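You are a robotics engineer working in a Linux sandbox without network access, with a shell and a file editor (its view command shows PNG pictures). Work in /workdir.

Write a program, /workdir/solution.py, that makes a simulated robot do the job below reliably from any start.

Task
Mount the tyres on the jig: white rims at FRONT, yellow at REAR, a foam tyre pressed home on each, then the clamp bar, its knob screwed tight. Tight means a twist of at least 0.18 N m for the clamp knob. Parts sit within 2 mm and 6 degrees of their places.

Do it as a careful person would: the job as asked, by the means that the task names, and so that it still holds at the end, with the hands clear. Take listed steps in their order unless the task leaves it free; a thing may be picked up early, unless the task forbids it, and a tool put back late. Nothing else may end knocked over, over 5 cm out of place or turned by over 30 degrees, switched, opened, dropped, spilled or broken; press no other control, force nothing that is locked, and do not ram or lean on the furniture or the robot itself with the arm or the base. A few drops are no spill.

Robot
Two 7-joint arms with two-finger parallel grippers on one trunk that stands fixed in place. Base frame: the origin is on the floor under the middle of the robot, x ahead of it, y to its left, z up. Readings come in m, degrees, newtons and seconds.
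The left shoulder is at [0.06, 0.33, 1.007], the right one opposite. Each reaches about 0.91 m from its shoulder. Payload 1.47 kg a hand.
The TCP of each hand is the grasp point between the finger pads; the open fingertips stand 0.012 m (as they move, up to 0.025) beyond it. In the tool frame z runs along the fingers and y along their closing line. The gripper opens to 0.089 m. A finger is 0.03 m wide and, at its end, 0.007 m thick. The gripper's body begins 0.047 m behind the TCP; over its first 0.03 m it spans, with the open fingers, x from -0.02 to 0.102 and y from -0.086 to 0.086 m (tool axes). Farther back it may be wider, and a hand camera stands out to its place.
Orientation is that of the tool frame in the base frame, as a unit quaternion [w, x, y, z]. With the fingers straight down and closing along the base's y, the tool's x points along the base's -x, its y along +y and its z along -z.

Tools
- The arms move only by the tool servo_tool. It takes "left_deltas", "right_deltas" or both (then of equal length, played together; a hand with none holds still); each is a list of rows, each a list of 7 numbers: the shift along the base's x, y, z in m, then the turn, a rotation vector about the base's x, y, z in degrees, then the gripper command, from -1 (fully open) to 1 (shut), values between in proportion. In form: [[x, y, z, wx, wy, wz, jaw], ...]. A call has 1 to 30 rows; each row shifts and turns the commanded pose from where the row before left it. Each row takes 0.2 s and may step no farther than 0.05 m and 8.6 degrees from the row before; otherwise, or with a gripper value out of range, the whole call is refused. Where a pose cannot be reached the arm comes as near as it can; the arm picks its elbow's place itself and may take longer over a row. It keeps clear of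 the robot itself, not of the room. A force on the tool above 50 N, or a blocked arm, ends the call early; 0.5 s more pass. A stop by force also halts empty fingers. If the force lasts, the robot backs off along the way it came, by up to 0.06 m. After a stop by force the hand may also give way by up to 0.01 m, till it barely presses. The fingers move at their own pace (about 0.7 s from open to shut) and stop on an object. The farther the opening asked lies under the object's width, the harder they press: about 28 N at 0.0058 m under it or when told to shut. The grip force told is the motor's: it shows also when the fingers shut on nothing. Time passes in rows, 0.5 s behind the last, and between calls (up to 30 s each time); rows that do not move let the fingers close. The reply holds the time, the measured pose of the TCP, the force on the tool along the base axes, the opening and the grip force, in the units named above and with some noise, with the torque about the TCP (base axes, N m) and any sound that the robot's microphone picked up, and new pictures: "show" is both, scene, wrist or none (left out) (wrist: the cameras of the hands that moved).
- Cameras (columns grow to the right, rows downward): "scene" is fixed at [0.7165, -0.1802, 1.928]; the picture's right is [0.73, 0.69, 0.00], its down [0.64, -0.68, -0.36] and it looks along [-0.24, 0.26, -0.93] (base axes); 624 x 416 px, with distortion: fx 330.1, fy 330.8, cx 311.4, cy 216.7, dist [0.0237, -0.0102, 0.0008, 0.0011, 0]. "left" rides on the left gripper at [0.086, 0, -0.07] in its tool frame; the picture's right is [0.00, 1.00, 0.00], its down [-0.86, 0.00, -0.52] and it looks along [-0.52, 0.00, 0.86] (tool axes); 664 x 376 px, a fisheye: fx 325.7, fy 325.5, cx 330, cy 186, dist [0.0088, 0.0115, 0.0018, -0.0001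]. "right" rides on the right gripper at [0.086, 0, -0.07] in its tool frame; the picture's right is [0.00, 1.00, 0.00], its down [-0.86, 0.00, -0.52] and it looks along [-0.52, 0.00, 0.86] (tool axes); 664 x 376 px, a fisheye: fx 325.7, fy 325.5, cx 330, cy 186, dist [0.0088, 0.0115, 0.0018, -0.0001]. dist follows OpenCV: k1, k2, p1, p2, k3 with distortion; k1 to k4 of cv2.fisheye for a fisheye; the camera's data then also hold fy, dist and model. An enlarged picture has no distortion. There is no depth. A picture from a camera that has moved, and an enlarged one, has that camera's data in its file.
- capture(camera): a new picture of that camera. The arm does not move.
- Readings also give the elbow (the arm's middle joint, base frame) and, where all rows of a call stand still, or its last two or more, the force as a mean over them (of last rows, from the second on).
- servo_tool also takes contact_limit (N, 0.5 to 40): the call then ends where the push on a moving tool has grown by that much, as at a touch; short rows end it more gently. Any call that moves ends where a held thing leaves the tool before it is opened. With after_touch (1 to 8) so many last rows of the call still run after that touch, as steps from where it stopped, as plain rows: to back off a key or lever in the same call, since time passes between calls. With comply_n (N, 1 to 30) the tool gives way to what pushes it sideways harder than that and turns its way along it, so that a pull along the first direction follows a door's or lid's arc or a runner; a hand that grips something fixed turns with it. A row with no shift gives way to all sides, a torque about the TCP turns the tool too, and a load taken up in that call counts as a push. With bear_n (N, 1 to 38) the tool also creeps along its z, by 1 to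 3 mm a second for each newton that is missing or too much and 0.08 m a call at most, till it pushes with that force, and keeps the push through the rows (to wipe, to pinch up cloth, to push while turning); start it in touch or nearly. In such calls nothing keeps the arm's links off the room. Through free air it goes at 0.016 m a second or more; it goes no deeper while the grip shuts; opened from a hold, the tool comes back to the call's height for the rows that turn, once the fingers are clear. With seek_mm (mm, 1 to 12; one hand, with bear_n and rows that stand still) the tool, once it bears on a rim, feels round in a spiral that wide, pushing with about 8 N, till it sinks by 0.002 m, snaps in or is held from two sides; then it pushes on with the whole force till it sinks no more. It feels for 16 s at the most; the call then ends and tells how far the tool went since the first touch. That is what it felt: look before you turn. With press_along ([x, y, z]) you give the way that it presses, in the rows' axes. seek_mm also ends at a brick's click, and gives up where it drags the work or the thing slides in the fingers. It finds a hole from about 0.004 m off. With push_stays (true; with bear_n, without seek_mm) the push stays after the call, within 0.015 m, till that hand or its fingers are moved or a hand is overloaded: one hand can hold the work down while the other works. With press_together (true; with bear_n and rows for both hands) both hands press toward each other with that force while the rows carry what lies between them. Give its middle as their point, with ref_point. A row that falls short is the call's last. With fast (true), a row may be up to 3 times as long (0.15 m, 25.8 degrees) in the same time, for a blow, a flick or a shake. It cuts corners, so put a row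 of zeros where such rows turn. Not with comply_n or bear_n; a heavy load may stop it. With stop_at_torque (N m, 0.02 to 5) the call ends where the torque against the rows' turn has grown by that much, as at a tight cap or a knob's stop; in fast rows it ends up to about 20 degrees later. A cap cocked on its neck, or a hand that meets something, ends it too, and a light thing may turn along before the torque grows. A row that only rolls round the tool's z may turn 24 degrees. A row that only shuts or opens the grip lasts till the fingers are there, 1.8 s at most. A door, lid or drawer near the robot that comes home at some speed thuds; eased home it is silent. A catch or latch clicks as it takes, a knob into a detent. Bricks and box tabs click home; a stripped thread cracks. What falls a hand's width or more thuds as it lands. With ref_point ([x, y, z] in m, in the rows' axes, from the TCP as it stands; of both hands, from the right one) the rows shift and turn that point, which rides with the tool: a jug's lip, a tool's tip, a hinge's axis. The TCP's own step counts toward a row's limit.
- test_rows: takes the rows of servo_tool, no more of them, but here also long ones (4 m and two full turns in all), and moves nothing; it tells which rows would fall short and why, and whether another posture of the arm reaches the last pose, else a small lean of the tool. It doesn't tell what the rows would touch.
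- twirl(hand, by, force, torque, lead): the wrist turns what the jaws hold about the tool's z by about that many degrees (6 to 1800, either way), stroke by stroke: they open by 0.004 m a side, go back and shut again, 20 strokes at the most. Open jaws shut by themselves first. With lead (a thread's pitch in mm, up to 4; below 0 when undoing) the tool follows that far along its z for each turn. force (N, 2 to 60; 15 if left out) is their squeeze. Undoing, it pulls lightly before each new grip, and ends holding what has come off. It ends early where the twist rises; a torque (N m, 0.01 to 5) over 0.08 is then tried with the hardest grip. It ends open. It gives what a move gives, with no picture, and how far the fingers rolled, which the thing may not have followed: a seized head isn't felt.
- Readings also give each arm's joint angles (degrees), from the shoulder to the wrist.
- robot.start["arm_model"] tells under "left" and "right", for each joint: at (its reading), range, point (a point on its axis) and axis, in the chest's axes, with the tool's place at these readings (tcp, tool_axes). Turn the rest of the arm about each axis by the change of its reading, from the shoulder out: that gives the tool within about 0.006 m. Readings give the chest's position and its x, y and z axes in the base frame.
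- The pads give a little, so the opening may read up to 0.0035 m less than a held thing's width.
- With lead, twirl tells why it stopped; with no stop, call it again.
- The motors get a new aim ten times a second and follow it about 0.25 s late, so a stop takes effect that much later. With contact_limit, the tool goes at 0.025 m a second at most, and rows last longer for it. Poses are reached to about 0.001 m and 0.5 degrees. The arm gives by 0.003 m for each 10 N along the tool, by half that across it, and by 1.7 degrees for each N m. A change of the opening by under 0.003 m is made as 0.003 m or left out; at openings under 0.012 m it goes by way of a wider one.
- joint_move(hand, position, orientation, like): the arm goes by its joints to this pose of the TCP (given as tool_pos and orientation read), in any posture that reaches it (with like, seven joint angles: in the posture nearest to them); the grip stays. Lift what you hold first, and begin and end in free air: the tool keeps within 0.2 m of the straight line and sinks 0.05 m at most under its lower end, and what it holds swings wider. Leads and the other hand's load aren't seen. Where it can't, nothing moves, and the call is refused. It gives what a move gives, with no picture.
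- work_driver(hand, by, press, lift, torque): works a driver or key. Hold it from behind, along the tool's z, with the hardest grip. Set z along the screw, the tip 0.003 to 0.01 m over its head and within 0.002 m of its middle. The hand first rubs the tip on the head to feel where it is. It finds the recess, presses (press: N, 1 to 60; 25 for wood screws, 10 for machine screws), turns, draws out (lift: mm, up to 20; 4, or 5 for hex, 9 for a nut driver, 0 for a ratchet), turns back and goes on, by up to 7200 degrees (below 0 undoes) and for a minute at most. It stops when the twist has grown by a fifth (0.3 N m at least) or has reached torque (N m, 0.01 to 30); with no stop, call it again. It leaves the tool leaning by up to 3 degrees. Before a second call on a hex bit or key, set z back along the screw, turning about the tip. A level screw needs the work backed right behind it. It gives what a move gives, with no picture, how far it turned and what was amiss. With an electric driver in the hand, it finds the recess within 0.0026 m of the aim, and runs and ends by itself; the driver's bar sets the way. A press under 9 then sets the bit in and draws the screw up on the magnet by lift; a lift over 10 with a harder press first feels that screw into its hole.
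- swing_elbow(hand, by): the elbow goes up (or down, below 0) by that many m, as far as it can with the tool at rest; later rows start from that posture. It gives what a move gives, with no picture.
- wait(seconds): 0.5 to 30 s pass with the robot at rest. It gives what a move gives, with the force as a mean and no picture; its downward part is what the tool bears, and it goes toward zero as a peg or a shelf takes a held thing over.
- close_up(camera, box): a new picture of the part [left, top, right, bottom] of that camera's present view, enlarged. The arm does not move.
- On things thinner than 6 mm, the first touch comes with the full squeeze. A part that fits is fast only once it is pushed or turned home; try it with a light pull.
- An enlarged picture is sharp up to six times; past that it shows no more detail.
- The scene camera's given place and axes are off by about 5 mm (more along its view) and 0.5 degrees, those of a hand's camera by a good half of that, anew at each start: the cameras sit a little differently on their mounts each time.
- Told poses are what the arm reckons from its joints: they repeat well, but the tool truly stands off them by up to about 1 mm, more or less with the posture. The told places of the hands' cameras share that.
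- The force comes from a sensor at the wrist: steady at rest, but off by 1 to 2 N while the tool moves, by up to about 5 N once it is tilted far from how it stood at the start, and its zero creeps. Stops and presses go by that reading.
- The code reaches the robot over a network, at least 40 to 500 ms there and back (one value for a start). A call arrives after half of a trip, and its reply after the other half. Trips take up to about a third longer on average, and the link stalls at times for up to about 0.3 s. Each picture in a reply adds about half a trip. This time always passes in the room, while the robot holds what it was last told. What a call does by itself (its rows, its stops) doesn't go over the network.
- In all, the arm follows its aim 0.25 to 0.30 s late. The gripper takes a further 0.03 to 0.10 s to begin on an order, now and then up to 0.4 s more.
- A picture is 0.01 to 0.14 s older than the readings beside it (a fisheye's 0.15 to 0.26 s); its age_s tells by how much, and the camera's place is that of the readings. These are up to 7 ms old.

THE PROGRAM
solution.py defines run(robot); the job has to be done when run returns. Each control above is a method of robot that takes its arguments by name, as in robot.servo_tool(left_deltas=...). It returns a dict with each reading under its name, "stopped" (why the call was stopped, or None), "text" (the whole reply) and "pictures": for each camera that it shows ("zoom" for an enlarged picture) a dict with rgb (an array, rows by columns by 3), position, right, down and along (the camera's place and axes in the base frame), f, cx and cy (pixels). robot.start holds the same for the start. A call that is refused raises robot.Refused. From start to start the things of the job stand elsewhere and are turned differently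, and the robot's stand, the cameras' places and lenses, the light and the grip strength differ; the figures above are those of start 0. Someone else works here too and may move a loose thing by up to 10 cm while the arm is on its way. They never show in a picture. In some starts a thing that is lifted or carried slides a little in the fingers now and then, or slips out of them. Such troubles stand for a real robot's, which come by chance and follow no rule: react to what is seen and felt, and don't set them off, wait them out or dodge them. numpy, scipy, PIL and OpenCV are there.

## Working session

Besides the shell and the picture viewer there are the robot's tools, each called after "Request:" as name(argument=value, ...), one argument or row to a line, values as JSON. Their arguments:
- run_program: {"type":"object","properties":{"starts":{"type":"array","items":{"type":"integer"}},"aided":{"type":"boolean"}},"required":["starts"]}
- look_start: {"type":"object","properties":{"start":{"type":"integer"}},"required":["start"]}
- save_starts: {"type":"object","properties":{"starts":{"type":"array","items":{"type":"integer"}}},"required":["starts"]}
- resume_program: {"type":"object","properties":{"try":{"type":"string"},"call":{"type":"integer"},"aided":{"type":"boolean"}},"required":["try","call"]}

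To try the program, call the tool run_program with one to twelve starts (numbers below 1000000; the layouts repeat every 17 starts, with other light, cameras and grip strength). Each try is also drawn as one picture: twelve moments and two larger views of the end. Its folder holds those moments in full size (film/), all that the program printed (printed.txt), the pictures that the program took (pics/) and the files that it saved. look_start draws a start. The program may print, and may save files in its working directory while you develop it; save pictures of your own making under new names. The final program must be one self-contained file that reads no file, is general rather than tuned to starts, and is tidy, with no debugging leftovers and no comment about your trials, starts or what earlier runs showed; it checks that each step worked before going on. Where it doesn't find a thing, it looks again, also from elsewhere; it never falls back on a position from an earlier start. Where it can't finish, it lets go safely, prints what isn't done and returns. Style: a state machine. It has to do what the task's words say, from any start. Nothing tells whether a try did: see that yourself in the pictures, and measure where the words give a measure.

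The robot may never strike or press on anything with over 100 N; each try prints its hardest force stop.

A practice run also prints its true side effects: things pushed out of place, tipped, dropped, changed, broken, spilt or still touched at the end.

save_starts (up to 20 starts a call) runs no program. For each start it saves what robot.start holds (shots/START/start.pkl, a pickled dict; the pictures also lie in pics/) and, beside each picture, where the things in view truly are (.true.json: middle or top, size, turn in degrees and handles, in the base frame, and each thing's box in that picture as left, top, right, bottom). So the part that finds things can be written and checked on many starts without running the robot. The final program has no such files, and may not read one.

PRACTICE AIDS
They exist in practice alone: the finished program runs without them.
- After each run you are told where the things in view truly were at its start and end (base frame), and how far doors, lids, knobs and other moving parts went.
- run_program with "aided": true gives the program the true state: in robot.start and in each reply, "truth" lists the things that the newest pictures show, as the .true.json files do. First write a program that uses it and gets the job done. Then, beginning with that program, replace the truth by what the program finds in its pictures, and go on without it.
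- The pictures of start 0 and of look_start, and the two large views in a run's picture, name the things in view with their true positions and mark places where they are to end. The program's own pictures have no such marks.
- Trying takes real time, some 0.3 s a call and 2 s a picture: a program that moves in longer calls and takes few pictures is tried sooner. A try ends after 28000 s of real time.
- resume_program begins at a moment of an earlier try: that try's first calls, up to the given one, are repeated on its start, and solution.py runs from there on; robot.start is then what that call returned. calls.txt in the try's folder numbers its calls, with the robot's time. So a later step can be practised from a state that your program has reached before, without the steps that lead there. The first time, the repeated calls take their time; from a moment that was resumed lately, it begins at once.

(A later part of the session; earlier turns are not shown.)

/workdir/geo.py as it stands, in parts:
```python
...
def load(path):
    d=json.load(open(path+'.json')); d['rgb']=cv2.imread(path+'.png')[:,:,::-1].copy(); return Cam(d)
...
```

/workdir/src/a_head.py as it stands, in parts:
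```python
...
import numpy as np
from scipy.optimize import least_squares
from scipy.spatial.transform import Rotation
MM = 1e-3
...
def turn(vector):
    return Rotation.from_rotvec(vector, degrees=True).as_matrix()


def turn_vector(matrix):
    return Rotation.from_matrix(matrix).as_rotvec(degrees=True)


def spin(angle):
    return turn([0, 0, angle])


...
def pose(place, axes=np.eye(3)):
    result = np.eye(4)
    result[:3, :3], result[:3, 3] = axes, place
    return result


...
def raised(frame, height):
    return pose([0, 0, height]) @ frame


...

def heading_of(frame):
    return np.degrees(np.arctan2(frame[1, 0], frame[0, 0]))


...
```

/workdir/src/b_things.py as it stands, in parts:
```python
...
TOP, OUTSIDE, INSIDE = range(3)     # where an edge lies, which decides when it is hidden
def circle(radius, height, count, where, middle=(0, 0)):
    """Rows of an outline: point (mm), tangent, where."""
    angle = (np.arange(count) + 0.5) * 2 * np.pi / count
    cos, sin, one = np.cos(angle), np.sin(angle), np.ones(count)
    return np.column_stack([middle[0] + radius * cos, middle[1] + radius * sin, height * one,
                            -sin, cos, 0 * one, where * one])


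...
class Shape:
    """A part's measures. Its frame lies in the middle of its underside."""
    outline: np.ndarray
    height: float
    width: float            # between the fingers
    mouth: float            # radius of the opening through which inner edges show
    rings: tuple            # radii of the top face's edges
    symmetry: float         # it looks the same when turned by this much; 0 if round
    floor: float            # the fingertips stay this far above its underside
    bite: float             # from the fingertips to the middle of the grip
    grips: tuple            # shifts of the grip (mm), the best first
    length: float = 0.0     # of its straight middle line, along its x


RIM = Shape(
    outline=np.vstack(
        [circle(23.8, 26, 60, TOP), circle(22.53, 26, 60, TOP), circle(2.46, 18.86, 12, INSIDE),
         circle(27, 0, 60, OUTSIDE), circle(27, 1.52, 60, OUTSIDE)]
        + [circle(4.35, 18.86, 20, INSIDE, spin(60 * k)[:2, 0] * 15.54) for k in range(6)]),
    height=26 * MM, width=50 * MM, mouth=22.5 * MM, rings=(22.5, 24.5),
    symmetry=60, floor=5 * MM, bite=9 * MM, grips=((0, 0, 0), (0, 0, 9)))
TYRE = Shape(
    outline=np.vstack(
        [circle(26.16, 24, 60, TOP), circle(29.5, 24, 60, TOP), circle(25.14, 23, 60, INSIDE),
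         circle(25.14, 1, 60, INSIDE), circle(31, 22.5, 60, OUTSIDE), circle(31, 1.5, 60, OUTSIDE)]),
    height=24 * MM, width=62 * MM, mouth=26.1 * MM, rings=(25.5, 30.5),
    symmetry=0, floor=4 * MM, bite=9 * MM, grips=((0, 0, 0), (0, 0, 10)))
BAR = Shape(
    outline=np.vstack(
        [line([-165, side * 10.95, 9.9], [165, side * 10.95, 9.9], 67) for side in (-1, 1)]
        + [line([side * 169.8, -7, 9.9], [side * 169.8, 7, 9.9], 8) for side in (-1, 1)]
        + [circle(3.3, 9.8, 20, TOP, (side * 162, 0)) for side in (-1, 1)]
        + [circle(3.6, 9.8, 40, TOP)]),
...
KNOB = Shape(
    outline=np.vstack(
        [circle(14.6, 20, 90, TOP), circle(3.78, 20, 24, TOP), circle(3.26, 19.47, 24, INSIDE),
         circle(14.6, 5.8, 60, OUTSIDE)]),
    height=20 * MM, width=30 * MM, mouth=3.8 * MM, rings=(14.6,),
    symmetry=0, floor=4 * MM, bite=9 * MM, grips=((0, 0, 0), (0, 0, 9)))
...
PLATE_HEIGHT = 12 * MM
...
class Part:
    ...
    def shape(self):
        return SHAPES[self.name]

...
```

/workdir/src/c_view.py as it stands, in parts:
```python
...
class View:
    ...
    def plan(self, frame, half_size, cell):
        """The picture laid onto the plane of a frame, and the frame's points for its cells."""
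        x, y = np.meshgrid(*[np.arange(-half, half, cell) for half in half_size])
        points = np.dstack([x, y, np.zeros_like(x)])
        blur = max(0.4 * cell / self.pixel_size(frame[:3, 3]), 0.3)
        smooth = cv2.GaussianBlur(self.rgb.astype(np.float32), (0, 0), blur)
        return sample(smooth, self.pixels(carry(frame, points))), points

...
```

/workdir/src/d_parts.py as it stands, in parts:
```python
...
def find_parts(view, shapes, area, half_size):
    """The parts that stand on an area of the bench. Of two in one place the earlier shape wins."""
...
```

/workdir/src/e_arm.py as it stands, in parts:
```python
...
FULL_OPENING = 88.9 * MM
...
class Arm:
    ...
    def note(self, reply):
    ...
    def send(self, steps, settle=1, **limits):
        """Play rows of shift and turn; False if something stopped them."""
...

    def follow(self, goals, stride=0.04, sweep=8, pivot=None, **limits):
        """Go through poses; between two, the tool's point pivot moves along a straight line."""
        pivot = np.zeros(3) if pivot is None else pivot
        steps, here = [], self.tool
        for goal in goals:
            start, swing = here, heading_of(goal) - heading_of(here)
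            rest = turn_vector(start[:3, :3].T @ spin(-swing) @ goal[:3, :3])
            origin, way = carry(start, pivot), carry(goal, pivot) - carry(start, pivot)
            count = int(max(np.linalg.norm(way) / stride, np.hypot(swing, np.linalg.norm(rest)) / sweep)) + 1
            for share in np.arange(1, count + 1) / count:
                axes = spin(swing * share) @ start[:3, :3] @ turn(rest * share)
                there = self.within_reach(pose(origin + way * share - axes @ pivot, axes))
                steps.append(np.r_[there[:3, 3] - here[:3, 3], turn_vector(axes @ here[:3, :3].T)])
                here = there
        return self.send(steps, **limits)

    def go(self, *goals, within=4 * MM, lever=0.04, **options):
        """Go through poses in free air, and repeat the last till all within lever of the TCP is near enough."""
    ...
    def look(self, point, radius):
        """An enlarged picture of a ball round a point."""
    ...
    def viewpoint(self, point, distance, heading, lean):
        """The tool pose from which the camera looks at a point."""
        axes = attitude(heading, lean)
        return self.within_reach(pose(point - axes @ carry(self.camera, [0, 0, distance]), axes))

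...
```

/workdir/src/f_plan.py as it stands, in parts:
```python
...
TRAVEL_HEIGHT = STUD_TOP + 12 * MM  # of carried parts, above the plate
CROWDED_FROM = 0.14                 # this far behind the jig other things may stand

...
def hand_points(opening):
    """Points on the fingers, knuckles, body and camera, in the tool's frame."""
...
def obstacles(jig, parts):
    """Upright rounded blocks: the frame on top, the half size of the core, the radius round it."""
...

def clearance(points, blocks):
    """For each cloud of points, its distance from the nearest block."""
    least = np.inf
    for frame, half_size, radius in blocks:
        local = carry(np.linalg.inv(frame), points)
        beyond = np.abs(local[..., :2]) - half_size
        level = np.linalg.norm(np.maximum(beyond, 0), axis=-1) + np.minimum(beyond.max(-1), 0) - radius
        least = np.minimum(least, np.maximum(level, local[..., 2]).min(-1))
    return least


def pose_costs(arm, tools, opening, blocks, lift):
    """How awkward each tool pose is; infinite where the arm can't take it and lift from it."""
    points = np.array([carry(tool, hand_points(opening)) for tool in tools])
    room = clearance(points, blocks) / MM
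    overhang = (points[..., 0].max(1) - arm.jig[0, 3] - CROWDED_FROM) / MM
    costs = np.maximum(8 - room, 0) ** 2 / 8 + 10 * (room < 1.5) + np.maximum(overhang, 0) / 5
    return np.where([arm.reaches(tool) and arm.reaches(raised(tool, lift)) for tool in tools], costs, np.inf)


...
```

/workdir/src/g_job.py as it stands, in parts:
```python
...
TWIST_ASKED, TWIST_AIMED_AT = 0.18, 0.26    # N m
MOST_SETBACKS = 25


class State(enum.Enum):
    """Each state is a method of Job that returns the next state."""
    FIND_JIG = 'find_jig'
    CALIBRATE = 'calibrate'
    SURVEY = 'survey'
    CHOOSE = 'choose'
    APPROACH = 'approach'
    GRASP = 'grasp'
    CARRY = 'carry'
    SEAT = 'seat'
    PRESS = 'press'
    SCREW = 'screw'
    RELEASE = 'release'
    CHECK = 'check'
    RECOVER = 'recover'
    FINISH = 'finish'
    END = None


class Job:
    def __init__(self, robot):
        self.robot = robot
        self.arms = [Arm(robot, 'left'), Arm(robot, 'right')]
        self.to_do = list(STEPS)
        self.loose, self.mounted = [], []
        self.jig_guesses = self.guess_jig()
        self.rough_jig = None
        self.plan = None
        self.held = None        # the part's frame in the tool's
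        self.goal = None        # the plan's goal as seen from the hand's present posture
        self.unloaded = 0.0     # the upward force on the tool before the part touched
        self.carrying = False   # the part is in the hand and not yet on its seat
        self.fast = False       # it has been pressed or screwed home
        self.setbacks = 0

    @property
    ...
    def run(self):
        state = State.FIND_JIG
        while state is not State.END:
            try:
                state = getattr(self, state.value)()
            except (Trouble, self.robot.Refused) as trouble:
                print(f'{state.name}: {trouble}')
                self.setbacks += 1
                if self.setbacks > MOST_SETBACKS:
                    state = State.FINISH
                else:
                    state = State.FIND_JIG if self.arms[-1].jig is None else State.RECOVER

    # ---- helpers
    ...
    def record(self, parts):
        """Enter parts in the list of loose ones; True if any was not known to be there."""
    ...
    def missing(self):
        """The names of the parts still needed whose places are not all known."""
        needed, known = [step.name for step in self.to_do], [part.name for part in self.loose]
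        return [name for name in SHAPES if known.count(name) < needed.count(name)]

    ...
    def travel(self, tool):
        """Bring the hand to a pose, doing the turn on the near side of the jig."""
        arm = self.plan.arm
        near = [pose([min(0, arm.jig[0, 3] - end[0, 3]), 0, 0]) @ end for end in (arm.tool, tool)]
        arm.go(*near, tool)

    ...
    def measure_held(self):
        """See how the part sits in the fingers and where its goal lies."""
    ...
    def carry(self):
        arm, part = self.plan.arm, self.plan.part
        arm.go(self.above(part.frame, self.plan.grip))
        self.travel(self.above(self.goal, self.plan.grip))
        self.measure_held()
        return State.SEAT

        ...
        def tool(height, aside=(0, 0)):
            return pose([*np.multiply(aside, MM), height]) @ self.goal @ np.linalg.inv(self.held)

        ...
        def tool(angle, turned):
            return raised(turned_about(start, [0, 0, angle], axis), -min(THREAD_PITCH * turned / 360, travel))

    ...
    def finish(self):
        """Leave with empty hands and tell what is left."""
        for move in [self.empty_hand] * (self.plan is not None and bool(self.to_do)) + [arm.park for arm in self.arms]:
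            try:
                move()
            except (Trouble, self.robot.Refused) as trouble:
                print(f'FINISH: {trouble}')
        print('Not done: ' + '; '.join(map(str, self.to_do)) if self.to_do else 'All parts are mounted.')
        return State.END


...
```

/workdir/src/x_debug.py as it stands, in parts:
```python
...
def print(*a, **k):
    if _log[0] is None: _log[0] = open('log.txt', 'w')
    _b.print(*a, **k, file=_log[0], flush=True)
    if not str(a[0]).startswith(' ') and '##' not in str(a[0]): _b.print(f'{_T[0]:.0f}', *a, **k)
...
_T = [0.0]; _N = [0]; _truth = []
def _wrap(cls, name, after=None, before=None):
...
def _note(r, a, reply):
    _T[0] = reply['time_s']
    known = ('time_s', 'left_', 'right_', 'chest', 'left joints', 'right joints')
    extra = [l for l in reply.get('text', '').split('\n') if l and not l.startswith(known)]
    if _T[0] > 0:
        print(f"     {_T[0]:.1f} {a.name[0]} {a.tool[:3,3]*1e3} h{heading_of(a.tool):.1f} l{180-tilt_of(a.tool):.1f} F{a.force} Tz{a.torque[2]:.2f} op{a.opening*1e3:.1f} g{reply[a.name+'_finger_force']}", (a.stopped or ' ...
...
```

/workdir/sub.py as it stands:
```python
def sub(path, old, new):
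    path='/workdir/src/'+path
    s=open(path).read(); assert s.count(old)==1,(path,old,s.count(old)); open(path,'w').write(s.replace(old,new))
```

```bash
cd /workdir; cp -r src src_v1; python3 - <<'E'
from sub import sub
sub('a_head.py', """def heading_of(frame):""", """def between(corners, stride, sweep, pivot=(0, 0, 0)):
    \"\"\"Poses from corner to corner, in which the point pivot moves along straight lines.\"\"\"
    for start, end in itertools.pairwise(corners):
        swing = heading_of(end) - heading_of(start)
        rest = turn_vector(start[:3, :3].T @ spin(-swing) @ end[:3, :3])
        origin, way = carry(start, pivot), carry(end, pivot) - carry(start, pivot)
        count = int(max(np.linalg.norm(way) / stride, np.hypot(swing, np.linalg.norm(rest)) / sweep)) + 1
        for share in np.arange(1, count + 1) / count:
            axes = spin(swing * share) @ start[:3, :3] @ turn(rest * share)
            yield pose(origin + way * share - axes @ pivot, axes)


def heading_of(frame):""")
s=open('src/e_arm.py').read()
a=s.index("    def follow("); b=s.index("    def go(")
s=s[:a]+'''    def follow(self, goals, stride=0.04, pivot=(0, 0, 0), **limits):
        """Go through poses; False if something stopped the move."""
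        tools = [self.tool, *map(self.within_reach, between([self.tool, *goals], stride, 8, pivot))]
        return self.send([np.r_[there[:3, 3] - here[:3, 3], turn_vector(there[:3, :3] @ here[:3, :3].T)]
                          for here, there in itertools.pairwise(tools)], **limits)

'''+s[b:]
open('src/e_arm.py','w').write(s)
s=open('src/f_plan.py').read()
a=s.index("def clearance("); b=s.index("def pose_costs(")
s=s[:a]+'''def distances(points, blocks):
    """How far points lie beside, and how far above, each block."""
    beside, above = [], []
    for frame, half_size, radius in blocks:
        local = carry(np.linalg.inv(frame), points)
        beyond = np.abs(local[..., :2]) - half_size
        beside.append(np.linalg.norm(np.maximum(beyond, 0), axis=-1) + np.minimum(beyond.max(-1), 0) - radius)
        above.append(local[..., 2])
    return np.array(beside), np.array(above)


def clearance(clouds, blocks):
    """For each cloud of points, its distance from the nearest block."""
    return np.maximum(*distances(clouds, blocks)).min((0, -1))


def route(arm, end, points, blocks):
    """Tool poses that take points on the tool along the jig's near side, low over all in their way."""
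    lane = [pose([min(0, arm.jig[0, 3] - LANE - tool[0, 3]), 0, 0]) @ tool for tool in (arm.tool, end)]
    tools = [arm.tool, *between([arm.tool, *lane, end], 0.035, 7.5)]
    clouds = np.array([carry(tool, points) for tool in tools])
    beside, above = distances(clouds, blocks)
    above = np.minimum(np.where(beside < 15 * MM, above, np.inf).min(0),
                       clouds[..., 2] - (arm.jig[2, 3] - PLATE_HEIGHT + RIM.height))
    heights = maximum_filter1d(np.array(tools)[:, 2, 3] + HEADROOM - above.min(1), 3)
    return [raised(tool, height - tool[2, 3]) for tool, height in zip(tools, heights)]


'''+s[b:]
s=s.replace("CROWDED_FROM =","""HEADROOM = 10 * MM                  # under carried parts
LANE = 85 * MM                      # they travel at least this far in front of the stud
CROWDED_FROM =""")
open('src/f_plan.py','w').write(s)
sub('a_head.py',"from scipy.optimize","from scipy.ndimage import maximum_filter1d\nfrom scipy.optimize")
sub('g_job.py','''        arm.go(self.above(part.frame, self.plan.grip))
        self.travel(self.above(self.goal, self.plan.grip))
        self.measure_held()''','''        points = np.vstack([hand_points(part.shape.width), carry(self.held, part.shape.hull)])
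        blocks = obstacles(arm.jig, [other for other in self.loose + self.mounted if other is not part])
        way = route(arm, self.goal @ np.linalg.inv(self.held), points, blocks)
        arm.go(way[0], *way)
        self.measure_held()''')
sub('b_things.py','''    length: float = 0.0     # of its straight middle line, along its x
''','''    length: float = 0.0     # of its straight middle line, along its x

    @functools.cached_property
    def hull(self):
        """Points on its underside and top."""
        ring = circle(self.width / 2, 0, 12, TOP)[:, :3]
        along = np.linspace(-0.5, 0.5, int(self.length / 0.03) + 1) * self.length
        return np.vstack([ring * scale + [x, 0, z] for x in along for z in (0, self.height) for scale in (1, 0.4)])
''')
E
cat > src/x_drop.py <<'E'


# ======== development: let parts go on purpose ========
import random as _r
_rng = _r.Random(); _drop = dict(at=None, job=None, tried=set(), n=0, where=None); _D = []
DROP_P, DROP_SPAN = 0.6, (0.8, 9.0)
def _arm_drop(j):
    _drop['job'] = j
    if _drop['n'] == 0 and not _drop['tried']: _rng.seed(int(j.robot.start['pictures']['scene']['rgb'].sum()))
    key = len(j.to_do)
    _drop['at'] = _T[0] + _rng.uniform(*DROP_SPAN) if key not in _drop['tried'] and _rng.random() < DROP_P else None
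    _drop['tried'].add(key)
_wrap(Job, 'carry', before=_arm_drop)
_send = Arm.send
def _dsend(a, steps, settle=1, **limits):
    j = _drop['job']
    if _drop['at'] is None or not j.carrying: return _send(a, steps, settle, **limits)
    k = max(0, int((_drop['at'] - _T[0]) / 0.2))
    steps = [*steps, *np.zeros((settle, 6))]
    if k >= len(steps) + 2 or k > 26: return _send(a, steps, 0, **limits)
    _drop['at'] = None; _drop['n'] += 1
    jaw = lambda w: float(np.clip(1 - 2 * w / FULL_OPENING, -1, 1))
    steps = (steps + [np.zeros(6)] * 6)[:k + 3]
    if 'contact_limit' in limits or k == 0: steps = [np.zeros(6)] * 3; k = 0
    rows = [[*map(float, s), jaw(a.asked if i < k else j.plan.part.shape.width + 0.016)] for i, s in enumerate(steps)]
    a.note(a.robot.servo_tool(**{a.name + '_deltas': rows}))
    a.stopped = 'let go on purpose'
    print(f'DROP {j.plan.part.name} at {(a.tool[:3,3]-a.jig[:3,3])*1e3}')
    return False
Arm.send = _dsend
E
cat > src/x_coll2.py <<'E'


_rec = Job.recover
def _recover(j):
    if j.plan.arm.stopped != 'let go on purpose': return _rec(j)
    arm, part = j.plan.arm, j.plan.part
    point = np.r_[arm.tool[:2, 3], arm.jig[2, 3]]
    j.loose.remove(part); j.carrying = False
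    arm.asked = FULL_OPENING
    arm.go(raised(arm.tool, 0.06))
    views = []
    for heading, lean in ((-70, 5), (0, 40), (70, 5)):
        arm.go(arm.viewpoint(point, 0.3, heading, lean), within=0.01)
        views.append(arm.look(point, 0.16))
    truth = j.robot.capture(camera=arm.name).get('truth')
    _D.append(dict(name=part.name, point=point, jig=arm.jig, truth=truth, t=_T[0], known=[(p.name, p.frame) for p in j.loose + j.mounted],
                   views=[dict(rgb=v.rgb, eye=v.eye, axes=v.axes, focal=v.focal, centre=v.centre) for v in views]))
    _pk.dump(_D, open('drops.pkl', 'wb'))
    area = pose([*point[:2], arm.jig[2, 3] - PLATE_HEIGHT])
    j.record(find_parts(views[1], (RIM, TYRE, KNOB, BAR), area, (0.2, 0.25)))
    if part.name in j.missing():
        print('SKIP', part.name)
        j.to_do.pop(0)
        if part.shape is BAR: j.loose.append(Part('clamp bar', pose([0, 0, 0])))
    return State.CHOOSE if j.to_do else State.FINISH
Job.recover = _recover
Job.screw = lambda j: State.FINISH
E
cat > mk.sh <<'E'
#!/bin/bash
cd /workdir/src
cat a_head.py b_things.py c_view.py d_parts.py e_arm.py f_plan.py g_job.py > ../solution.py
if [ "$1" != final ]; then cat x_debug.py >> ../solution.py; for f in "$@"; do cat x_$f.py >> ../solution.py; done; fi
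cd .. && python3 -c "import solution" && wc -l solution.py
E
./mk.sh drop coll2
```

```text
1263 solution.py
```

Request:
run_program(
  starts=[34,35,37,39,40,44],
  aided=true,
)

```text
start 34: the program ran to its end; ended at 484 s after 230 calls; force stops 0; side effects: none; picture: runs/021_start34/film.png
truly, at the start (base frame, m): white rim middle [0.728, 0.291, 0.833], turned -61.0 degrees; white rim middle [0.549, 0.392, 0.833], turned -36.0 degrees; yellow rim middle [0.699, 0.4, 0.833], turned -54.0 degrees; yellow rim middle [0.601, 0.232, 0.833], turned -20.0 degrees; clamp bar middle [0.53, 0.062, 0.825], turned -92.0 degrees; foam tyre middle [0.6, -0.137, 0.832], turned -97.0 degrees; foam tyre middle [0.545, -0.243, 0.832], turned -89.0 degrees; foam tyre middle [0.688, -0.162, 0.832], turned -82.0 degrees; foam tyre middle [0.683, -0.3, 0.832], turned -84.0 degrees; clamp knob middle [0.593, 0.076, 0.83], turned 35.0 degrees; red plug middle [0.615, -0.743, 0.826], turned -90.0 degrees; receiver cover middle [0.555, 0.673, 0.752], turned -85.0 degrees
truly, at the end (base frame, m): white rim middle [0.685, 0.126, 0.845], turned -90.0 degrees; white rim middle [0.685, 0.204, 0.845], turned -30.0 degrees; yellow rim middle [0.685, 0.034, 0.845], turned -36.0 degrees; yellow rim middle [0.685, -0.044, 0.845], turned 30.0 degrees; clamp bar middle [0.768, 0.099, 0.825], turned -84.0 degrees; foam tyre middle [0.685, 0.204, 0.846], turned -97.0 degrees; foam tyre middle [0.685, 0.126, 0.847], turned -88.0 degrees; foam tyre middle [0.685, -0.044, 0.846], turned -84.0 degrees; foam tyre middle [0.696, 0.026, 0.861], turned -94.0 degrees; clamp knob middle [0.685, 0.08, 0.884], turned 34.0 degrees
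truly, parts that move: charger current dial turns from 0 (shut) to 90 (open) degrees: 0 at the start, 0 to 0 on the way, 0 at the end; front left steering knuckle turns from -18 (shut) to 18 (open) degrees: -0 at the start, -0 to -0 on the way, -0 at the end; front left suspension arm turns from 0 (shut) to 4 (open) degrees: -0 at the start, -0 to -0 on the way, -0 at the end; front right suspension arm turns from 0 (shut) to 4 (open) degrees: -0 at the start, -0 to -0 on the way, -0 at the end; front belt pulley turns from 0 (shut) to 360 (open) degrees: 1.4 at the start, 1.4 to 1.4 on the way, 1.4 at the end; charger start key slides from 0 (shut) to 2 (open) mm: -0 at the start, -0 to -0 on the way, -0 at the end
155 CARRY: the left arm was stopped in row 10 (left hand): the held thing left the tool; the commanded pose is now the measured one
298 DROP foam tyre at [-1.6 49.4 58.1]
298 SEAT: the foam tyre left the fingers
308 SKIP foam tyre
338 DROP foam tyre at [ -1.3 -48.6  86.2]
338 SEAT: the right arm was let go on purpose
353 SKIP foam tyre
367 GRASP: the fingers met something on the way to the foam tyre
436 DROP clamp bar at [-0.7 -0.4 84. ]
436 SEAT: the left arm was let go on purpose
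446 SKIP clamp bar
484 Not done: clamp knob on the stud

start 35: the program ran to its end; ended at 454 s after 245 calls; force stops 0; side effects: none; picture: runs/021_start35/film.png
truly, at the start (base frame, m): white rim middle [0.645, 0.334, 0.833], turned -88.0 degrees; white rim middle [0.534, 0.446, 0.833], turned -55.0 degrees; yellow rim middle [0.638, 0.464, 0.833], turned -84.0 degrees; yellow rim middle [0.549, 0.355, 0.833], turned -44.0 degrees; clamp bar middle [0.462, 0.13, 0.825], turned -90.0 degrees; foam tyre middle [0.558, -0.098, 0.832], turned -174.0 degrees; foam tyre middle [0.547, -0.23, 0.832], turned -76.0 degrees; foam tyre middle [0.671, -0.082, 0.832], turned -138.0 degrees; foam tyre middle [0.646, -0.213, 0.832], turned -102.0 degrees; clamp knob middle [0.687, 0.165, 0.83], turned -71.0 degrees
truly, at the end (base frame, m): white rim middle [0.635, 0.254, 0.845], turned -90.0 degrees; white rim middle [0.635, 0.176, 0.845], turned -30.0 degrees; yellow rim middle [0.635, 0.006, 0.845], turned -90.0 degrees; yellow rim middle [0.635, 0.084, 0.845], turned -30.0 degrees; clamp bar middle [0.635, 0.131, 0.864], turned -90.0 degrees; foam tyre middle [0.635, 0.254, 0.847], turned -172.0 degrees; foam tyre middle [0.635, 0.084, 0.846], turned -76.0 degrees; foam tyre middle [0.636, 0.176, 0.847], turned -141.0 degrees; foam tyre middle [0.635, 0.006, 0.846], turned -100.0 degrees; clamp knob middle [0.533, 0.213, 0.835], turned 86.0 degrees; red plug middle [0.565, -0.693, 0.826], turned -90.0 degrees
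truly, parts that move: charger start key slides from 0 (shut) to 2 (open) mm: -0 at the start, -0 to -0 on the way, -0 at the end; charger current dial turns from 0 (shut) to 90 (open) degrees: 0 at the start, 0 to 0 on the way, 0 at the end; front left suspension arm turns from 0 (shut) to 4 (open) degrees: -0 at the start, -0 to -0 on the way, -0 at the end; front right suspension arm turns from 0 (shut) to 4 (open) degrees: -0 at the start, -0 to -0 on the way, -0 at the end; front right steering knuckle turns from -18 (shut) to 18 (open) degrees: -0 at the start, -0 to -0 on the way, -0 at the end; front left steering knuckle turns from -18 (shut) to 18 (open) degrees: -0 at the start, -0 to -0 on the way, -0 at the end
202 DROP foam tyre at [  1.5 124.3  54.3]
202 SEAT: the left arm was let go on purpose
211 SKIP foam tyre
234 DROP foam tyre at [-1.3 50.3 58.7]
234 SEAT: the left arm was let go on purpose
243 SKIP foam tyre
303 DROP foam tyre at [ -84.6 -218.3   47.7]
303 CARRY: the right arm was let go on purpose
370 DROP clamp bar at [ 0.   0.4 85.8]
370 CARRY: the left arm was let go on purpose
438 DROP clamp knob at [ 0.1  2.2 90.9]
438 SEAT: the left arm was let go on purpose
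446 SKIP clamp knob
454 All parts are mounted.

start 37: the program ran to its end; ended at 2099 s after 1571 calls; force stops 0; side effects: none; picture: runs/021_start37/film.png
truly, at the start (base frame, m): white rim middle [0.481, 0.198, 0.833], turned -97.0 degrees; white rim middle [0.618, 0.301, 0.833], turned -18.0 degrees; yellow rim middle [0.611, 0.438, 0.833], turned -55.0 degrees; yellow rim middle [0.466, 0.302, 0.833], turned -61.0 degrees; clamp bar middle [0.416, 0.056, 0.825], turned -89.0 degrees; foam tyre middle [0.487, -0.133, 0.832], turned -113.0 degrees; foam tyre middle [0.481, -0.276, 0.832], turned -123.0 degrees; foam tyre middle [0.617, -0.161, 0.832], turned -67.0 degrees; foam tyre middle [0.602, -0.287, 0.832], turned -85.0 degrees; clamp knob middle [0.479, 0.105, 0.83], turned 110.0 degrees; lid middle [0.77, 0.37, 0.983], turned -90.0 degrees; fuel bottle middle [0.77, 0.37, 0.904], turned -90.0 degrees
truly, at the end (base frame, m): white rim middle [0.585, 0.204, 0.845], turned -90.0 degrees; white rim middle [0.59, 0.293, 0.833], turned -7.0 degrees; yellow rim middle [0.611, 0.438, 0.833], turned -55.0 degrees; yellow rim middle [0.466, 0.302, 0.833], turned -61.0 degrees; clamp bar middle [0.416, 0.056, 0.825], turned -89.0 degrees; foam tyre middle [0.487, -0.133, 0.832], turned -113.0 degrees; foam tyre middle [0.481, -0.276, 0.832], turned -123.0 degrees; foam tyre middle [0.617, -0.161, 0.832], turned -67.0 degrees; foam tyre middle [0.602, -0.287, 0.832], turned -85.0 degrees; clamp knob middle [0.479, 0.105, 0.83], turned 110.0 degrees; receiver cover middle [0.455, 0.673, 0.752], turned -85.0 degrees; red plug middle [0.515, -0.743, 0.826], turned -90.0 degrees
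81 DROP white rim at [ -3.9 124.6  53.4]
81 SEAT: the left arm was let go on purpose
177 SEAT: the white rim does not go down
257 SEAT: the white rim does not go down
344 SEAT: the white rim does not go down
434 SEAT: the white rim does not go down
520 SEAT: the white rim does not go down
589 SEAT: the white rim does not go down
677 SEAT: the white rim does not go down
755 SEAT: the white rim does not go down
840 SEAT: the white rim does not go down
936 SEAT: the white rim does not go down
1026 SEAT: the white rim does not go down
1116 SEAT: the white rim does not go down
1185 SEAT: the white rim does not go down
1279 SEAT: the white rim does not go down
1369 SEAT: the white rim does not go down
1461 SEAT: the white rim does not go down
1540 SEAT: the white rim does not go down
1620 SEAT: the white rim does not go down
1701 SEAT: the white rim does not go down
1781 SEAT: the white rim does not go down
1860 SEAT: the white rim does not go down
1939 SEAT: the white rim does not go down
2012 SEAT: the white rim does not go down
2039 GRASP: the white rim is not between the fingers
2080 DROP white rim at [-84.  214.1  54.1]
2080 CARRY: the left arm was let go on purpose
2099 Not done: white rim on the FRONT inner peg; yellow rim on the REAR inner peg; yellow rim on the REAR outer peg; foam tyre on the FRONT outer rim; foam tyre on the FRONT inner rim; foam tyre on the REAR inner rim; foam tyre on the REAR outer rim; clamp bar on the wheels; clamp knob on the stud

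start 39: the program did not end by itself; ended at 47155 s after 17848 calls; force stops 0; side effects: none; picture: runs/021_start39/film.png
truly, at the start (base frame, m): white rim middle [0.457, 0.034, 0.833], turned -102.0 degrees; white rim middle [0.411, 0.241, 0.833], turned -60.0 degrees; yellow rim middle [0.571, 0.237, 0.833], turned -97.0 degrees; yellow rim middle [0.415, 0.147, 0.833], turned -55.0 degrees; clamp bar middle [0.373, -0.078, 0.825], turned -90.0 degrees; foam tyre middle [0.413, -0.311, 0.832], turned -83.0 degrees; foam tyre middle [0.447, -0.441, 0.832], turned -89.0 degrees; foam tyre middle [0.498, -0.274, 0.832], turned -179.0 degrees; foam tyre middle [0.547, -0.439, 0.832], turned 156.0 degrees; clamp knob middle [0.446, -0.075, 0.83], turned -97.0 degrees; lid middle [0.72, 0.22, 0.983], turned -90.0 degrees; fuel bottle middle [0.72, 0.22, 0.904], turned -90.0 degrees
truly, at the end (base frame, m): white rim middle [0.535, -0.024, 0.845], turned -150.0 degrees; white rim middle [0.535, 0.054, 0.845], turned -89.0 degrees; yellow rim middle [0.571, 0.237, 0.833], turned -97.0 degrees; yellow rim middle [0.445, -0.09, 0.844], turned -31.0 degrees; clamp bar middle [0.373, -0.078, 0.825], turned -90.0 degrees; foam tyre middle [0.413, -0.311, 0.832], turned -83.0 degrees; foam tyre middle [0.447, -0.441, 0.832], turned -89.0 degrees; foam tyre middle [0.498, -0.274, 0.832], turned -179.0 degrees; foam tyre middle [0.547, -0.439, 0.832], turned 156.0 degrees; clamp knob middle [0.446, -0.075, 0.83], turned -97.0 degrees; receiver cover middle [0.405, 0.523, 0.752], turned -85.0 degrees; hump battery middle [0.48, 0.523, 0.749], turned -84.0 degrees; radio receiver middle [0.415, 0.623, 0.748], turned -98.0 degrees; servo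 middle [0.565, 0.494, 0.762], turned -102.0 degrees; servo middle [0.565, 0.566, 0.762], turned -82.0 degrees
truly, parts that move: front left steering knuckle turns from -18 (shut) to 18 (open) degrees: -0 at the start, -0 to -0 on the way, -0 at the end; front left suspension arm turns from 0 (shut) to 4 (open) degrees: -0 at the start, -0 to -0 on the way, -0 at the end; front right suspension arm turns from 0 (shut) to 4 (open) degrees: -0 at the start, -0 to -0 on the way, -0 at the end
96 GRASP: the white rim is not between the fingers
125 DROP white rim at [  0.3 124.4  76.3]
125 CARRY: the left arm was let go on purpose
161 GRASP: the white rim is not between the fingers
183 GRASP: the white rim is not between the fingers
282 DROP yellow rim at [-27.9 -46.3  59.8]
282 CARRY: the left arm was let go on purpose

start 40: the program ran to its end; ended at 665 s after 272 calls; force stops 0; side effects: none; picture: runs/021_start40/film.png
truly, at the start (base frame, m): white rim middle [0.63, 0.196, 0.833], turned -84.0 degrees; white rim middle [0.507, 0.297, 0.833], turned -79.0 degrees; yellow rim middle [0.634, 0.33, 0.833], turned -40.0 degrees; yellow rim middle [0.545, 0.101, 0.833], turned -26.0 degrees; clamp bar middle [0.478, -0.025, 0.825], turned -88.0 degrees; foam tyre middle [0.517, -0.261, 0.832], turned -92.0 degrees; foam tyre middle [0.537, -0.361, 0.832], turned -72.0 degrees; foam tyre middle [0.68, -0.23, 0.832], turned -77.0 degrees; foam tyre middle [0.685, -0.351, 0.832], turned -91.0 degrees; clamp knob middle [0.554, -0.018, 0.83], turned -93.0 degrees
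truly, at the end (base frame, m): white rim middle [0.635, 0.026, 0.845], turned -90.0 degrees; white rim middle [0.635, 0.104, 0.845], turned -89.0 degrees; yellow rim middle [0.556, 0.039, 0.833], turned -45.0 degrees; yellow rim middle [0.635, -0.066, 0.845], turned -30.0 degrees; clamp bar middle [0.561, -0.021, 0.846], turned -90.0 degrees; foam tyre middle [0.635, 0.104, 0.846], turned -92.0 degrees; foam tyre middle [0.635, 0.026, 0.847], turned -66.0 degrees; foam tyre middle [0.635, -0.144, 0.844], turned -83.0 degrees; foam tyre middle [0.635, -0.066, 0.847], turned -90.0 degrees; clamp knob middle [0.554, -0.018, 0.83], turned -93.0 degrees; receiver cover middle [0.505, 0.573, 0.752], turned -85.0 degrees; hump battery middle [0.58, 0.573, 0.749], turned -84.0 degrees
truly, parts that move: front right suspension arm turns from 0 (shut) to 4 (open) degrees: -0 at the start, -0 to -0 on the way, -0 at the end; front left steering knuckle turns from -18 (shut) to 18 (open) degrees: -0 at the start, -0 to -0 on the way, -0 at the end; front left suspension arm turns from 0 (shut) to 4 (open) degrees: -0 at the start, -0 to -0 on the way, -0 at the end; charger current dial turns from 0 (shut) to 90 (open) degrees: 0 at the start, 0 to 0 on the way, 0 at the end; charger start key slides from 0 (shut) to 2 (open) mm: -0 at the start, -0 to -0 on the way, -0 at the end; tank lid turns from 0 (shut) to 85 (open) degrees: -0 at the start, -0 to -0 on the way, -0 at the end; front left tie rod turns from -20 (shut) to 20 (open) degrees: 0 at the start, 0 to 0 on the way, 0 at the end
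113 DROP white rim at [  0.1 123.1  53.3]
113 SEAT: the left arm was let go on purpose
193 DROP white rim at [ 0.3 45.4 54.9]
193 SEAT: the left arm was let go on purpose
314 DROP yellow rim at [-85.5 -52.5  56. ]
314 CARRY: the left arm was let go on purpose
327 SKIP yellow rim
403 DROP foam tyre at [ 0.  44.8 83.8]
403 SEAT: the right arm was let go on purpose
415 SKIP foam tyre
446 DROP foam tyre at [  1.3 -46.4  54.5]
446 SEAT: the right arm was let go on purpose
461 SKIP foam tyre
483 CARRY: the right arm was stopped in row 6 (right hand): the held thing left the tool; the commanded pose is now the measured one
552 DROP clamp bar at [ 0.5  0.5 87.4]
552 CARRY: the right arm was let go on purpose
568 SKIP clamp bar
657 no loose clamp knob is to be found
665 Not done: clamp knob on the stud

start 44: the simulator could not run this start; take another
```

```bash
cd /workdir; n=$(grep -n 'DROP yellow' runs/021_start39/log.txt | head -1| cut -d: -f1); sed -n "$((n+5)),$((n+32))p" runs/021_start39/log.txt | cut -c1-200; du -sh runs/021*; df -h . | tail -1
```

```text
     296.4 l [ 523.6  -69.1 1023.7] h70.0 l5.0 F[ 0.2 -0.2  0. ] Tz0.00 op88.7 g0.1  
296 ## CHOOSE yellow rim on the REAR inner peg
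  PLAN right cost 1.4 part [442.9 -91.  821. ] lean 0 h 86>90
296 ## APPROACH yellow rim on the REAR inner peg
     305.4 l [ 319.4  469.2 1100.4] h-29.9 l0.2 F[ 0.4 -0.2 -0.2] Tz0.00 op88.7 g0.0  
     309.2 r [443.2 -90.  919.5] h86.2 l0.7 F[0.6 0.3 0.3] Tz0.02 op58.0 g0.0  
  SIGHT yellow rim 0.39 at [444.9 -95.5 819.3] ang [ 1.1  0.7 25. ] d [ 2.  -4.5 -1.7] [ 0.6  0.2 -1.3]
309 ## SURVEY yellow rim on the REAR inner peg
     316.3 r [ 394.6  -72.4 1139.7] h-0.1 l31.0 F[ 0.2 -0.2  0.3] Tz0.03 op58.0 g0.1  
     321.1 r [ 396.  -352.8 1137.6] h0.0 l31.1 F[ 0.2 -0.1  0.1] Tz0.02 op58.0 g0.0  
     325.7 r [ 320.7 -470.  1100.6] h29.7 l0.2 F[ 0.6 -0.1  0.2] Tz0.02 op58.0 g0.0  
     328.3 l [ 396.6  207.7 1135.4] h-0.3 l31.1 F[0.5 0.5 0.2] Tz-0.04 op88.7 g0.2  
     333.1 l [ 320.3  470.9 1099.4] h-30.0 l0.2 F[ 0.3 -0.2 -0.1] Tz0.00 op88.7 g0.1  
     336.7 r [ 475.6 -212.7 1138.1] h0.2 l30.9 F[0.4 0.1 0.3] Tz0.01 op58.0 g0.0  
     342.4 r [ 320.1 -469.9 1099. ] h30.1 l0.2 F[0.5 0.  0.1] Tz0.00 op58.0 g0.1  
     345.9 l [ 476.4   67.7 1136. ] h0.1 l30.9 F[0.5 0.3 0.2] Tz-0.03 op88.7 g0.0  
     351.4 l [ 320.3  470.2 1099.7] h-29.9 l0.3 F[ 0.4 -0.5 -0.2] Tz0.00 op88.7 g0.1  
     353.8 r [ 475.2 -491.8 1139. ] h0.3 l31.0 F[ 0.7 -0.2  0.5] Tz0.02 op58.0 g0.1  
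     358.1 r [ 319.5 -470.3 1100.3] h29.9 l0.3 F[ 0.5 -0.1  0.3] Tz0.01 op58.0 g0.1  
     360.6 l [ 477.4  347.4 1135.3] h0.0 l31.0 F[0.6 0.2 0.2] Tz-0.03 op88.7 g0.1  
     365.4 l [ 320.3  470.1 1100.3] h-30.2 l0.3 F[ 0.3 -0.2 -0.1] Tz0.00 op88.7 g0.0  
     368.7 r [ 316.1  -71.7 1137.9] h-0.1 l31.0 F[ 0.4 -0.2  0.3] Tz0.03 op58.0 g0.1  
     372.9 r [ 315.  -273.2 1138.6] h0.2 l31.2 F[0.7 0.2 0.3] Tz0.01 op58.0 g0.1  
     377.3 r [ 320.3 -469.5 1100.2] h29.8 l0.5 F[0.5 0.1 0.4] Tz0.02 op58.0 g0.1  
     380.3 l [ 316.7  128.5 1135.2] h0.0 l30.7 F[0.4 0.3 0.1] Tz-0.02 op88.7 g0.0  
  LOOSE [('foam tyre', [498.0, -275.0, 820.0]), ('foam tyre', [546.0, -440.0, 819.0]), ('foam tyre', [414.0, -312.0, 821.0]), ('foam tyre', [447.0, -442.0, 819.0]), ('clamp bar', [373.0, -79.0, 820.0]
380 ## CHOOSE yellow rim on the REAR inner peg
  PLAN left cost 1.6 part [569.9 235.7 821.7] lean 0 h 82>90
62M	runs/021_start34
68M	runs/021_start35
119M	runs/021_start37
3.5G	runs/021_start39
79M	runs/021_start40
3.0G	runs/021_start44
/dev/vda        252G  9.2G   72G  12% /
```

```bash
cd /workdir; n=$(grep -n 'does not go down' runs/021_start37/log.txt | head -1| cut -d: -f1); sed -n "$((n-85)),$((n-45))p" runs/021_start37/log.txt | cut -c1-170
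```

```text
     108.8 l [620.4 300.7 848.3] h-84.6 l0.7 F[ 0.  -0.1  0. ] Tz0.00 op49.6 g28.1  
109 ## CARRY white rim on the FRONT outer peg
     112.9 l [587.2 204.5 909.5] h-37.2 l0.3 F[-0.3  0.   0.1] Tz0.00 op49.6 g28.0  
  SIGHT white rim 0.90 at [589.1 204.3 883.2] ang [-0.3 -0.  30.4] d [1.6 0.2 0.3] [-0.4  0.1  0.3]
  GOAL n4 [-0.2 -0.3  0.5] 0.11
  HELD left white rim [ 1.5 -1.2 -1.3] [ 0.2  0.1 -0.1]
113 ## SEAT white rim on the FRONT outer peg
     114.4 l [584.9 203.1 886.2] h-37.2 l0.3 F[ 0.5 -0.1  2.6] Tz0.00 op49.6 g27.9  
  SIGHT white rim 0.87 at [587.3 202.9 859.8] ang [-0.3 -0.3 30.4] d [ 0.5 -0.1 -0.1] [-0.1 -0.1  0. ]
  GOAL n2 [-0.2 -0.3  0.5] 0.11
  HELD left white rim [ 2.  -1.3 -1.2] [ 0.1  0.2 -0.1]
     115.7 l [584.6 203.2 886.3] h-37.8 l0.1 F[-0.5 -0.1  4.5] Tz-0.01 op49.6 g27.5  
     116.9 l [584.6 203.2 886.4] h-37.4 l0.2 F[-1.3 -1.3  6.3] Tz-0.04 op49.6 g28.0  
     117.9 l [584.7 203.3 886.3] h-37.4 l0.2 F[-1.2 -1.1  6.3] Tz-0.04 op49.6 g27.6  
     118.9 l [585.5 203.9 886.3] h-37.2 l0.3 F[-1.3 -1.   7.7] Tz-0.02 op49.6 g28.6  
     119.9 l [585.4 203.9 886.2] h-37.3 l0.2 F[-0.2 -2.4  8.3] Tz0.00 op49.6 g28.0  
     121.1 l [584.7 204.4 886.3] h-37.2 l0.5 F[-0.6  0.   1.7] Tz-0.01 op49.6 g27.4 stopped in row 3 (left hand): the force on the tool changed by as much as was asked; t
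  GAP white rim 26.8 off [-0.1  0.7] in tool [-0.5 -0.5  0. ] left snaps 0
     122.5 l [585.1 205.6 886.3] h-37.2 l0.2 F[-2.1  0.4  7.4] Tz-0.03 op49.6 g27.8  
     123.5 l [585.2 204.6 886.1] h-37.6 l0.3 F[-1.3  2.3  8.5] Tz0.02 op49.6 g27.4  
  SIGHT white rim 0.89 at [587.8 204.7 860. ] ang [ 0.1 -0.1 30.2] d [0.3 0.1 0.4] [-0.1 -0.   0.1]
  GOAL n3 [-0.7 -0.6  0. ] 0.05
  HELD left white rim [ 2.2 -1.6 -1.6] [ 0.1  0.3 -0.2]
     125.0 l [585.1 204.6 886.1] h-37.4 l0.2 F[0.2 2.3 9.7] Tz0.03 op49.6 g27.8  
     126.1 l [584.9 203.5 886.2] h-37.4 l0.2 F[ 1.2  3.5 12.4] Tz0.02 op49.6 g28.3  
     127.1 l [584.7 203.4 886.2] h-37.4 l0.2 F[ 1.7  3.7 14. ] Tz0.02 op49.6 g28.5  
     128.1 l [584.9 203.3 886.2] h-37.5 l0.3 F[ 0.2  4.5 17.5] Tz0.04 op49.6 g27.6  
     129.1 l [584.8 203.3 886.2] h-37.5 l0.3 F[ 1.3  4.9 19.4] Tz0.01 op49.6 g28.0  
     130.3 l [584.8 203.5 886. ] h-37.4 l0.3 F[-0.4 -0.1  1. ] Tz0.01 op49.6 g28.7 stopped in row 4 (left hand): the force on the tool changed by as much as was asked; th
  GAP white rim 27.3 off [0.9 0.3] in tool [ 0.5 -0.8 -0. ] left snaps 0
     132.5 l [586.5 202.4 885.8] h-37.6 l0.3 F[-5.6  2.1 19.7] Tz-0.02 op49.6 g28.2  
     133.5 l [586.4 202.5 885.8] h-37.6 l0.3 F[-1.   0.7 19. ] Tz0.00 op49.6 g27.9  
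     134.5 l [586.3 202.5 885.8] h-37.6 l0.4 F[ 4.5 -0.9 17.8] Tz-0.01 op49.6 g28.6  
     135.5 l [584.7 203.1 885.7] h-37.6 l0.1 F[ 4.8 -0.9 19.4] Tz-0.02 op49.6 g27.4  
  SIGHT white rim 0.87 at [587.  203.  859.6] ang [-0.3 -0.3 30. ] d [-0.4 -0.1 -0.1] [-0.3 -0.  -0.2]
  GOAL n3 [-0.5 -0.5  0.2] 0.02
  HELD left white rim [ 1.9 -1.3 -1.5] [-0.1  0.5 -0.1]
     136.8 l [584.7 203.1 885.7] h-37.6 l0.3 F[ 3.5 -1.4 20.1] Tz0.00 op49.6 g28.5  
     137.8 l [584.8 203.1 885.7] h-37.4 l0.6 F[ 0.7 -1.1 22.5] Tz-0.11 op49.6 g28.1  
     138.8 l [584.9 203.1 885.6] h-37.3 l0.8 F[-2.3 -0.9 25.5] Tz-0.04 op49.6 g27.9  
     139.8 l [585.  203.1 885.6] h-37.5 l0.8 F[-4.3 -1.  26.1] Tz0.04 op49.6 g27.8  
```

```bash
cd /workdir; for s in 39 44; do head -3000 runs/021_start$s/log.txt > /tmp/l$s.txt; mv /tmp/l$s.txt runs/021_start$s/log.txt; rm -rf runs/021_start$s/pics runs/021_start$s/sights.pkl; done; du -sh runs/021*; grep -E 'DROP|SKIP' runs/021_start44/log.txt | head; grep '##' runs/021_start44/log.txt | sed -n 60,75p
python3 - <<'E'
from sub import sub
sub('g_job.py', "MOST_SETBACKS = 25\n", "MOST_SETBACKS, MOST_STATES = 20, 300\n")
sub('g_job.py', """        state = State.FIND_JIG
        while state is not State.END:
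            try:
                state = getattr(self, state.value)()
            except (Trouble, self.robot.Refused) as trouble:
                print(f'{state.name}: {trouble}')
                self.setbacks += 1
                if self.setbacks > MOST_SETBACKS:
                    state = State.FINISH
                else:
                    state = State.FIND_JIG if self.arms[-1].jig is None else State.RECOVER
""", """        state, setbacks = State.FIND_JIG, 0
        for _ in range(MOST_STATES):
            if state is State.FINISH or setbacks > MOST_SETBACKS:
                break
            try:
                state = getattr(self, state.value)()
            except (Trouble, self.robot.Refused) as trouble:
                print(f'{state.name}: {trouble}')
                setbacks += 1
                state = State.FIND_JIG if self.arms[-1].jig is None else State.RECOVER
        self.finish()
""")
sub('g_job.py', "    END = None\n", "")
sub('g_job.py', "        self.setbacks = 0\n", "")
sub('g_job.py', "        return State.END\n", "")
sub('x_debug.py', "    _T[0] = reply['time_s']\n", "    _T[0] = reply['time_s']\n    if _T[0] > _LIMIT[0] or _tm.time() - _W0 > 1500: print('WATCHDOG'); raise SystemExit\n")
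sub('x_debug.py', "_S = []\n", "_S = []\nimport time as _tm\n_W0 = _tm.time(); _LIMIT = [2000]\n")
E
./mk.sh drop coll2
cat > dv.py <<'E'
import pickle,glob,sys,cv2,numpy as np
def drops(pat):
    out=[]
    for f in sorted(glob.glob(pat+'*/drops.pkl')):
        for i,d in enumerate(pickle.load(open(f,'rb'))): d['id']=f.split('/')[1][4:].replace('start','')+f'.{i}'; out.append(d)
    return out
if __name__=='__main__':
    D=drops(sys.argv[1]); ims=[]
    for d in D:
        im=cv2.resize(d['views'][int(sys.argv[2])]['rgb'][:,:,::-1],(330,330),interpolation=cv2.INTER_AREA).copy(); cv2.putText(im,d['id']+' '+d['name'],(4,16),0,0.5,(0,255,255),1); ims.append(im)
    while len(ims)%5: ims.append(ims[0]*0)
    cv2.imwrite('v/m.png',np.vstack([np.hstack(ims[i:i+5]) for i in range(0,len(ims),5)])); print(len(D)); 
    t=D[0]['truth']; print(type(t), str(t)[:900])
E
python3 dv.py runs/021 1
```

```text
62M	runs/021_start34
68M	runs/021_start35
119M	runs/021_start37
13M	runs/021_start39
79M	runs/021_start40
149M	runs/021_start44
DROP yellow rim at [ -2.5 -43.1  57.8]
DROP yellow rim at [ -85.4 -119.3   55. ]
DROP foam tyre at [-56.8 127.2  74.8]
433 ## RELEASE yellow rim on the REAR outer peg
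438 ## CHECK yellow rim on the REAR outer peg
438 ## CHOOSE foam tyre on the FRONT outer rim
438 ## APPROACH foam tyre on the FRONT outer rim
451 ## GRASP foam tyre on the FRONT outer rim
461 ## CARRY foam tyre on the FRONT outer rim
476 ## CHOOSE foam tyre on the FRONT outer rim
476 ## APPROACH foam tyre on the FRONT outer rim
487 ## SURVEY foam tyre on the FRONT outer rim
563 ## CHOOSE foam tyre on the FRONT outer rim
563 ## APPROACH foam tyre on the FRONT outer rim
574 ## SURVEY foam tyre on the FRONT outer rim
649 ## CHOOSE foam tyre on the FRONT outer rim
649 ## APPROACH foam tyre on the FRONT outer rim
659 ## SURVEY foam tyre on the FRONT outer rim
733 ## CHOOSE foam tyre on the FRONT outer rim
1263 solution.py
20
<class 'list'> [{'name': 'white rim', 'centre': [0.685, 0.126, 0.845], 'size': [0.054, 0.054, 0.026], 'yaw': -90.0, 'tilt': 0, 'foot_top_z': [0.832, 0.858]}, {'name': 'white rim', 'centre': [0.685, 0.204, 0.845], 'size': [0.054, 0.054, 0.026], 'yaw': -30.0, 'tilt': 0, 'foot_top_z': [0.832, 0.858]}, {'name': 'yellow rim', 'centre': [0.685, 0.034, 0.845], 'size': [0.054, 0.054, 0.026], 'yaw': -36.0, 'tilt': 0, 'foot_top_z': [0.832, 0.858]}, {'name': 'yellow rim', 'centre': [0.685, -0.044, 0.845], 'size': [0.054, 0.054, 0.026], 'yaw': 30.0, 'tilt': 0, 'foot_top_z': [0.832, 0.858]}, {'name': 'clamp bar', 'centre': [0.53, 0.062, 0.825], 'size': [0.34, 0.022, 0.01], 'yaw': -92.0, 'tilt': 0, 'foot_top_z': [0.82, 0.83]}, {'name': 'foam tyre', 'centre': [0.685, 0.204, 0.846], 'size': [0.062, 0.062, 0.024], 'yaw': -98.0, 'tilt': 0, 'foot_top_z': [0.834, 0.858]}, {'name': 'foam tyre', 'centre': [0.685, 0.126, 0.8
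```

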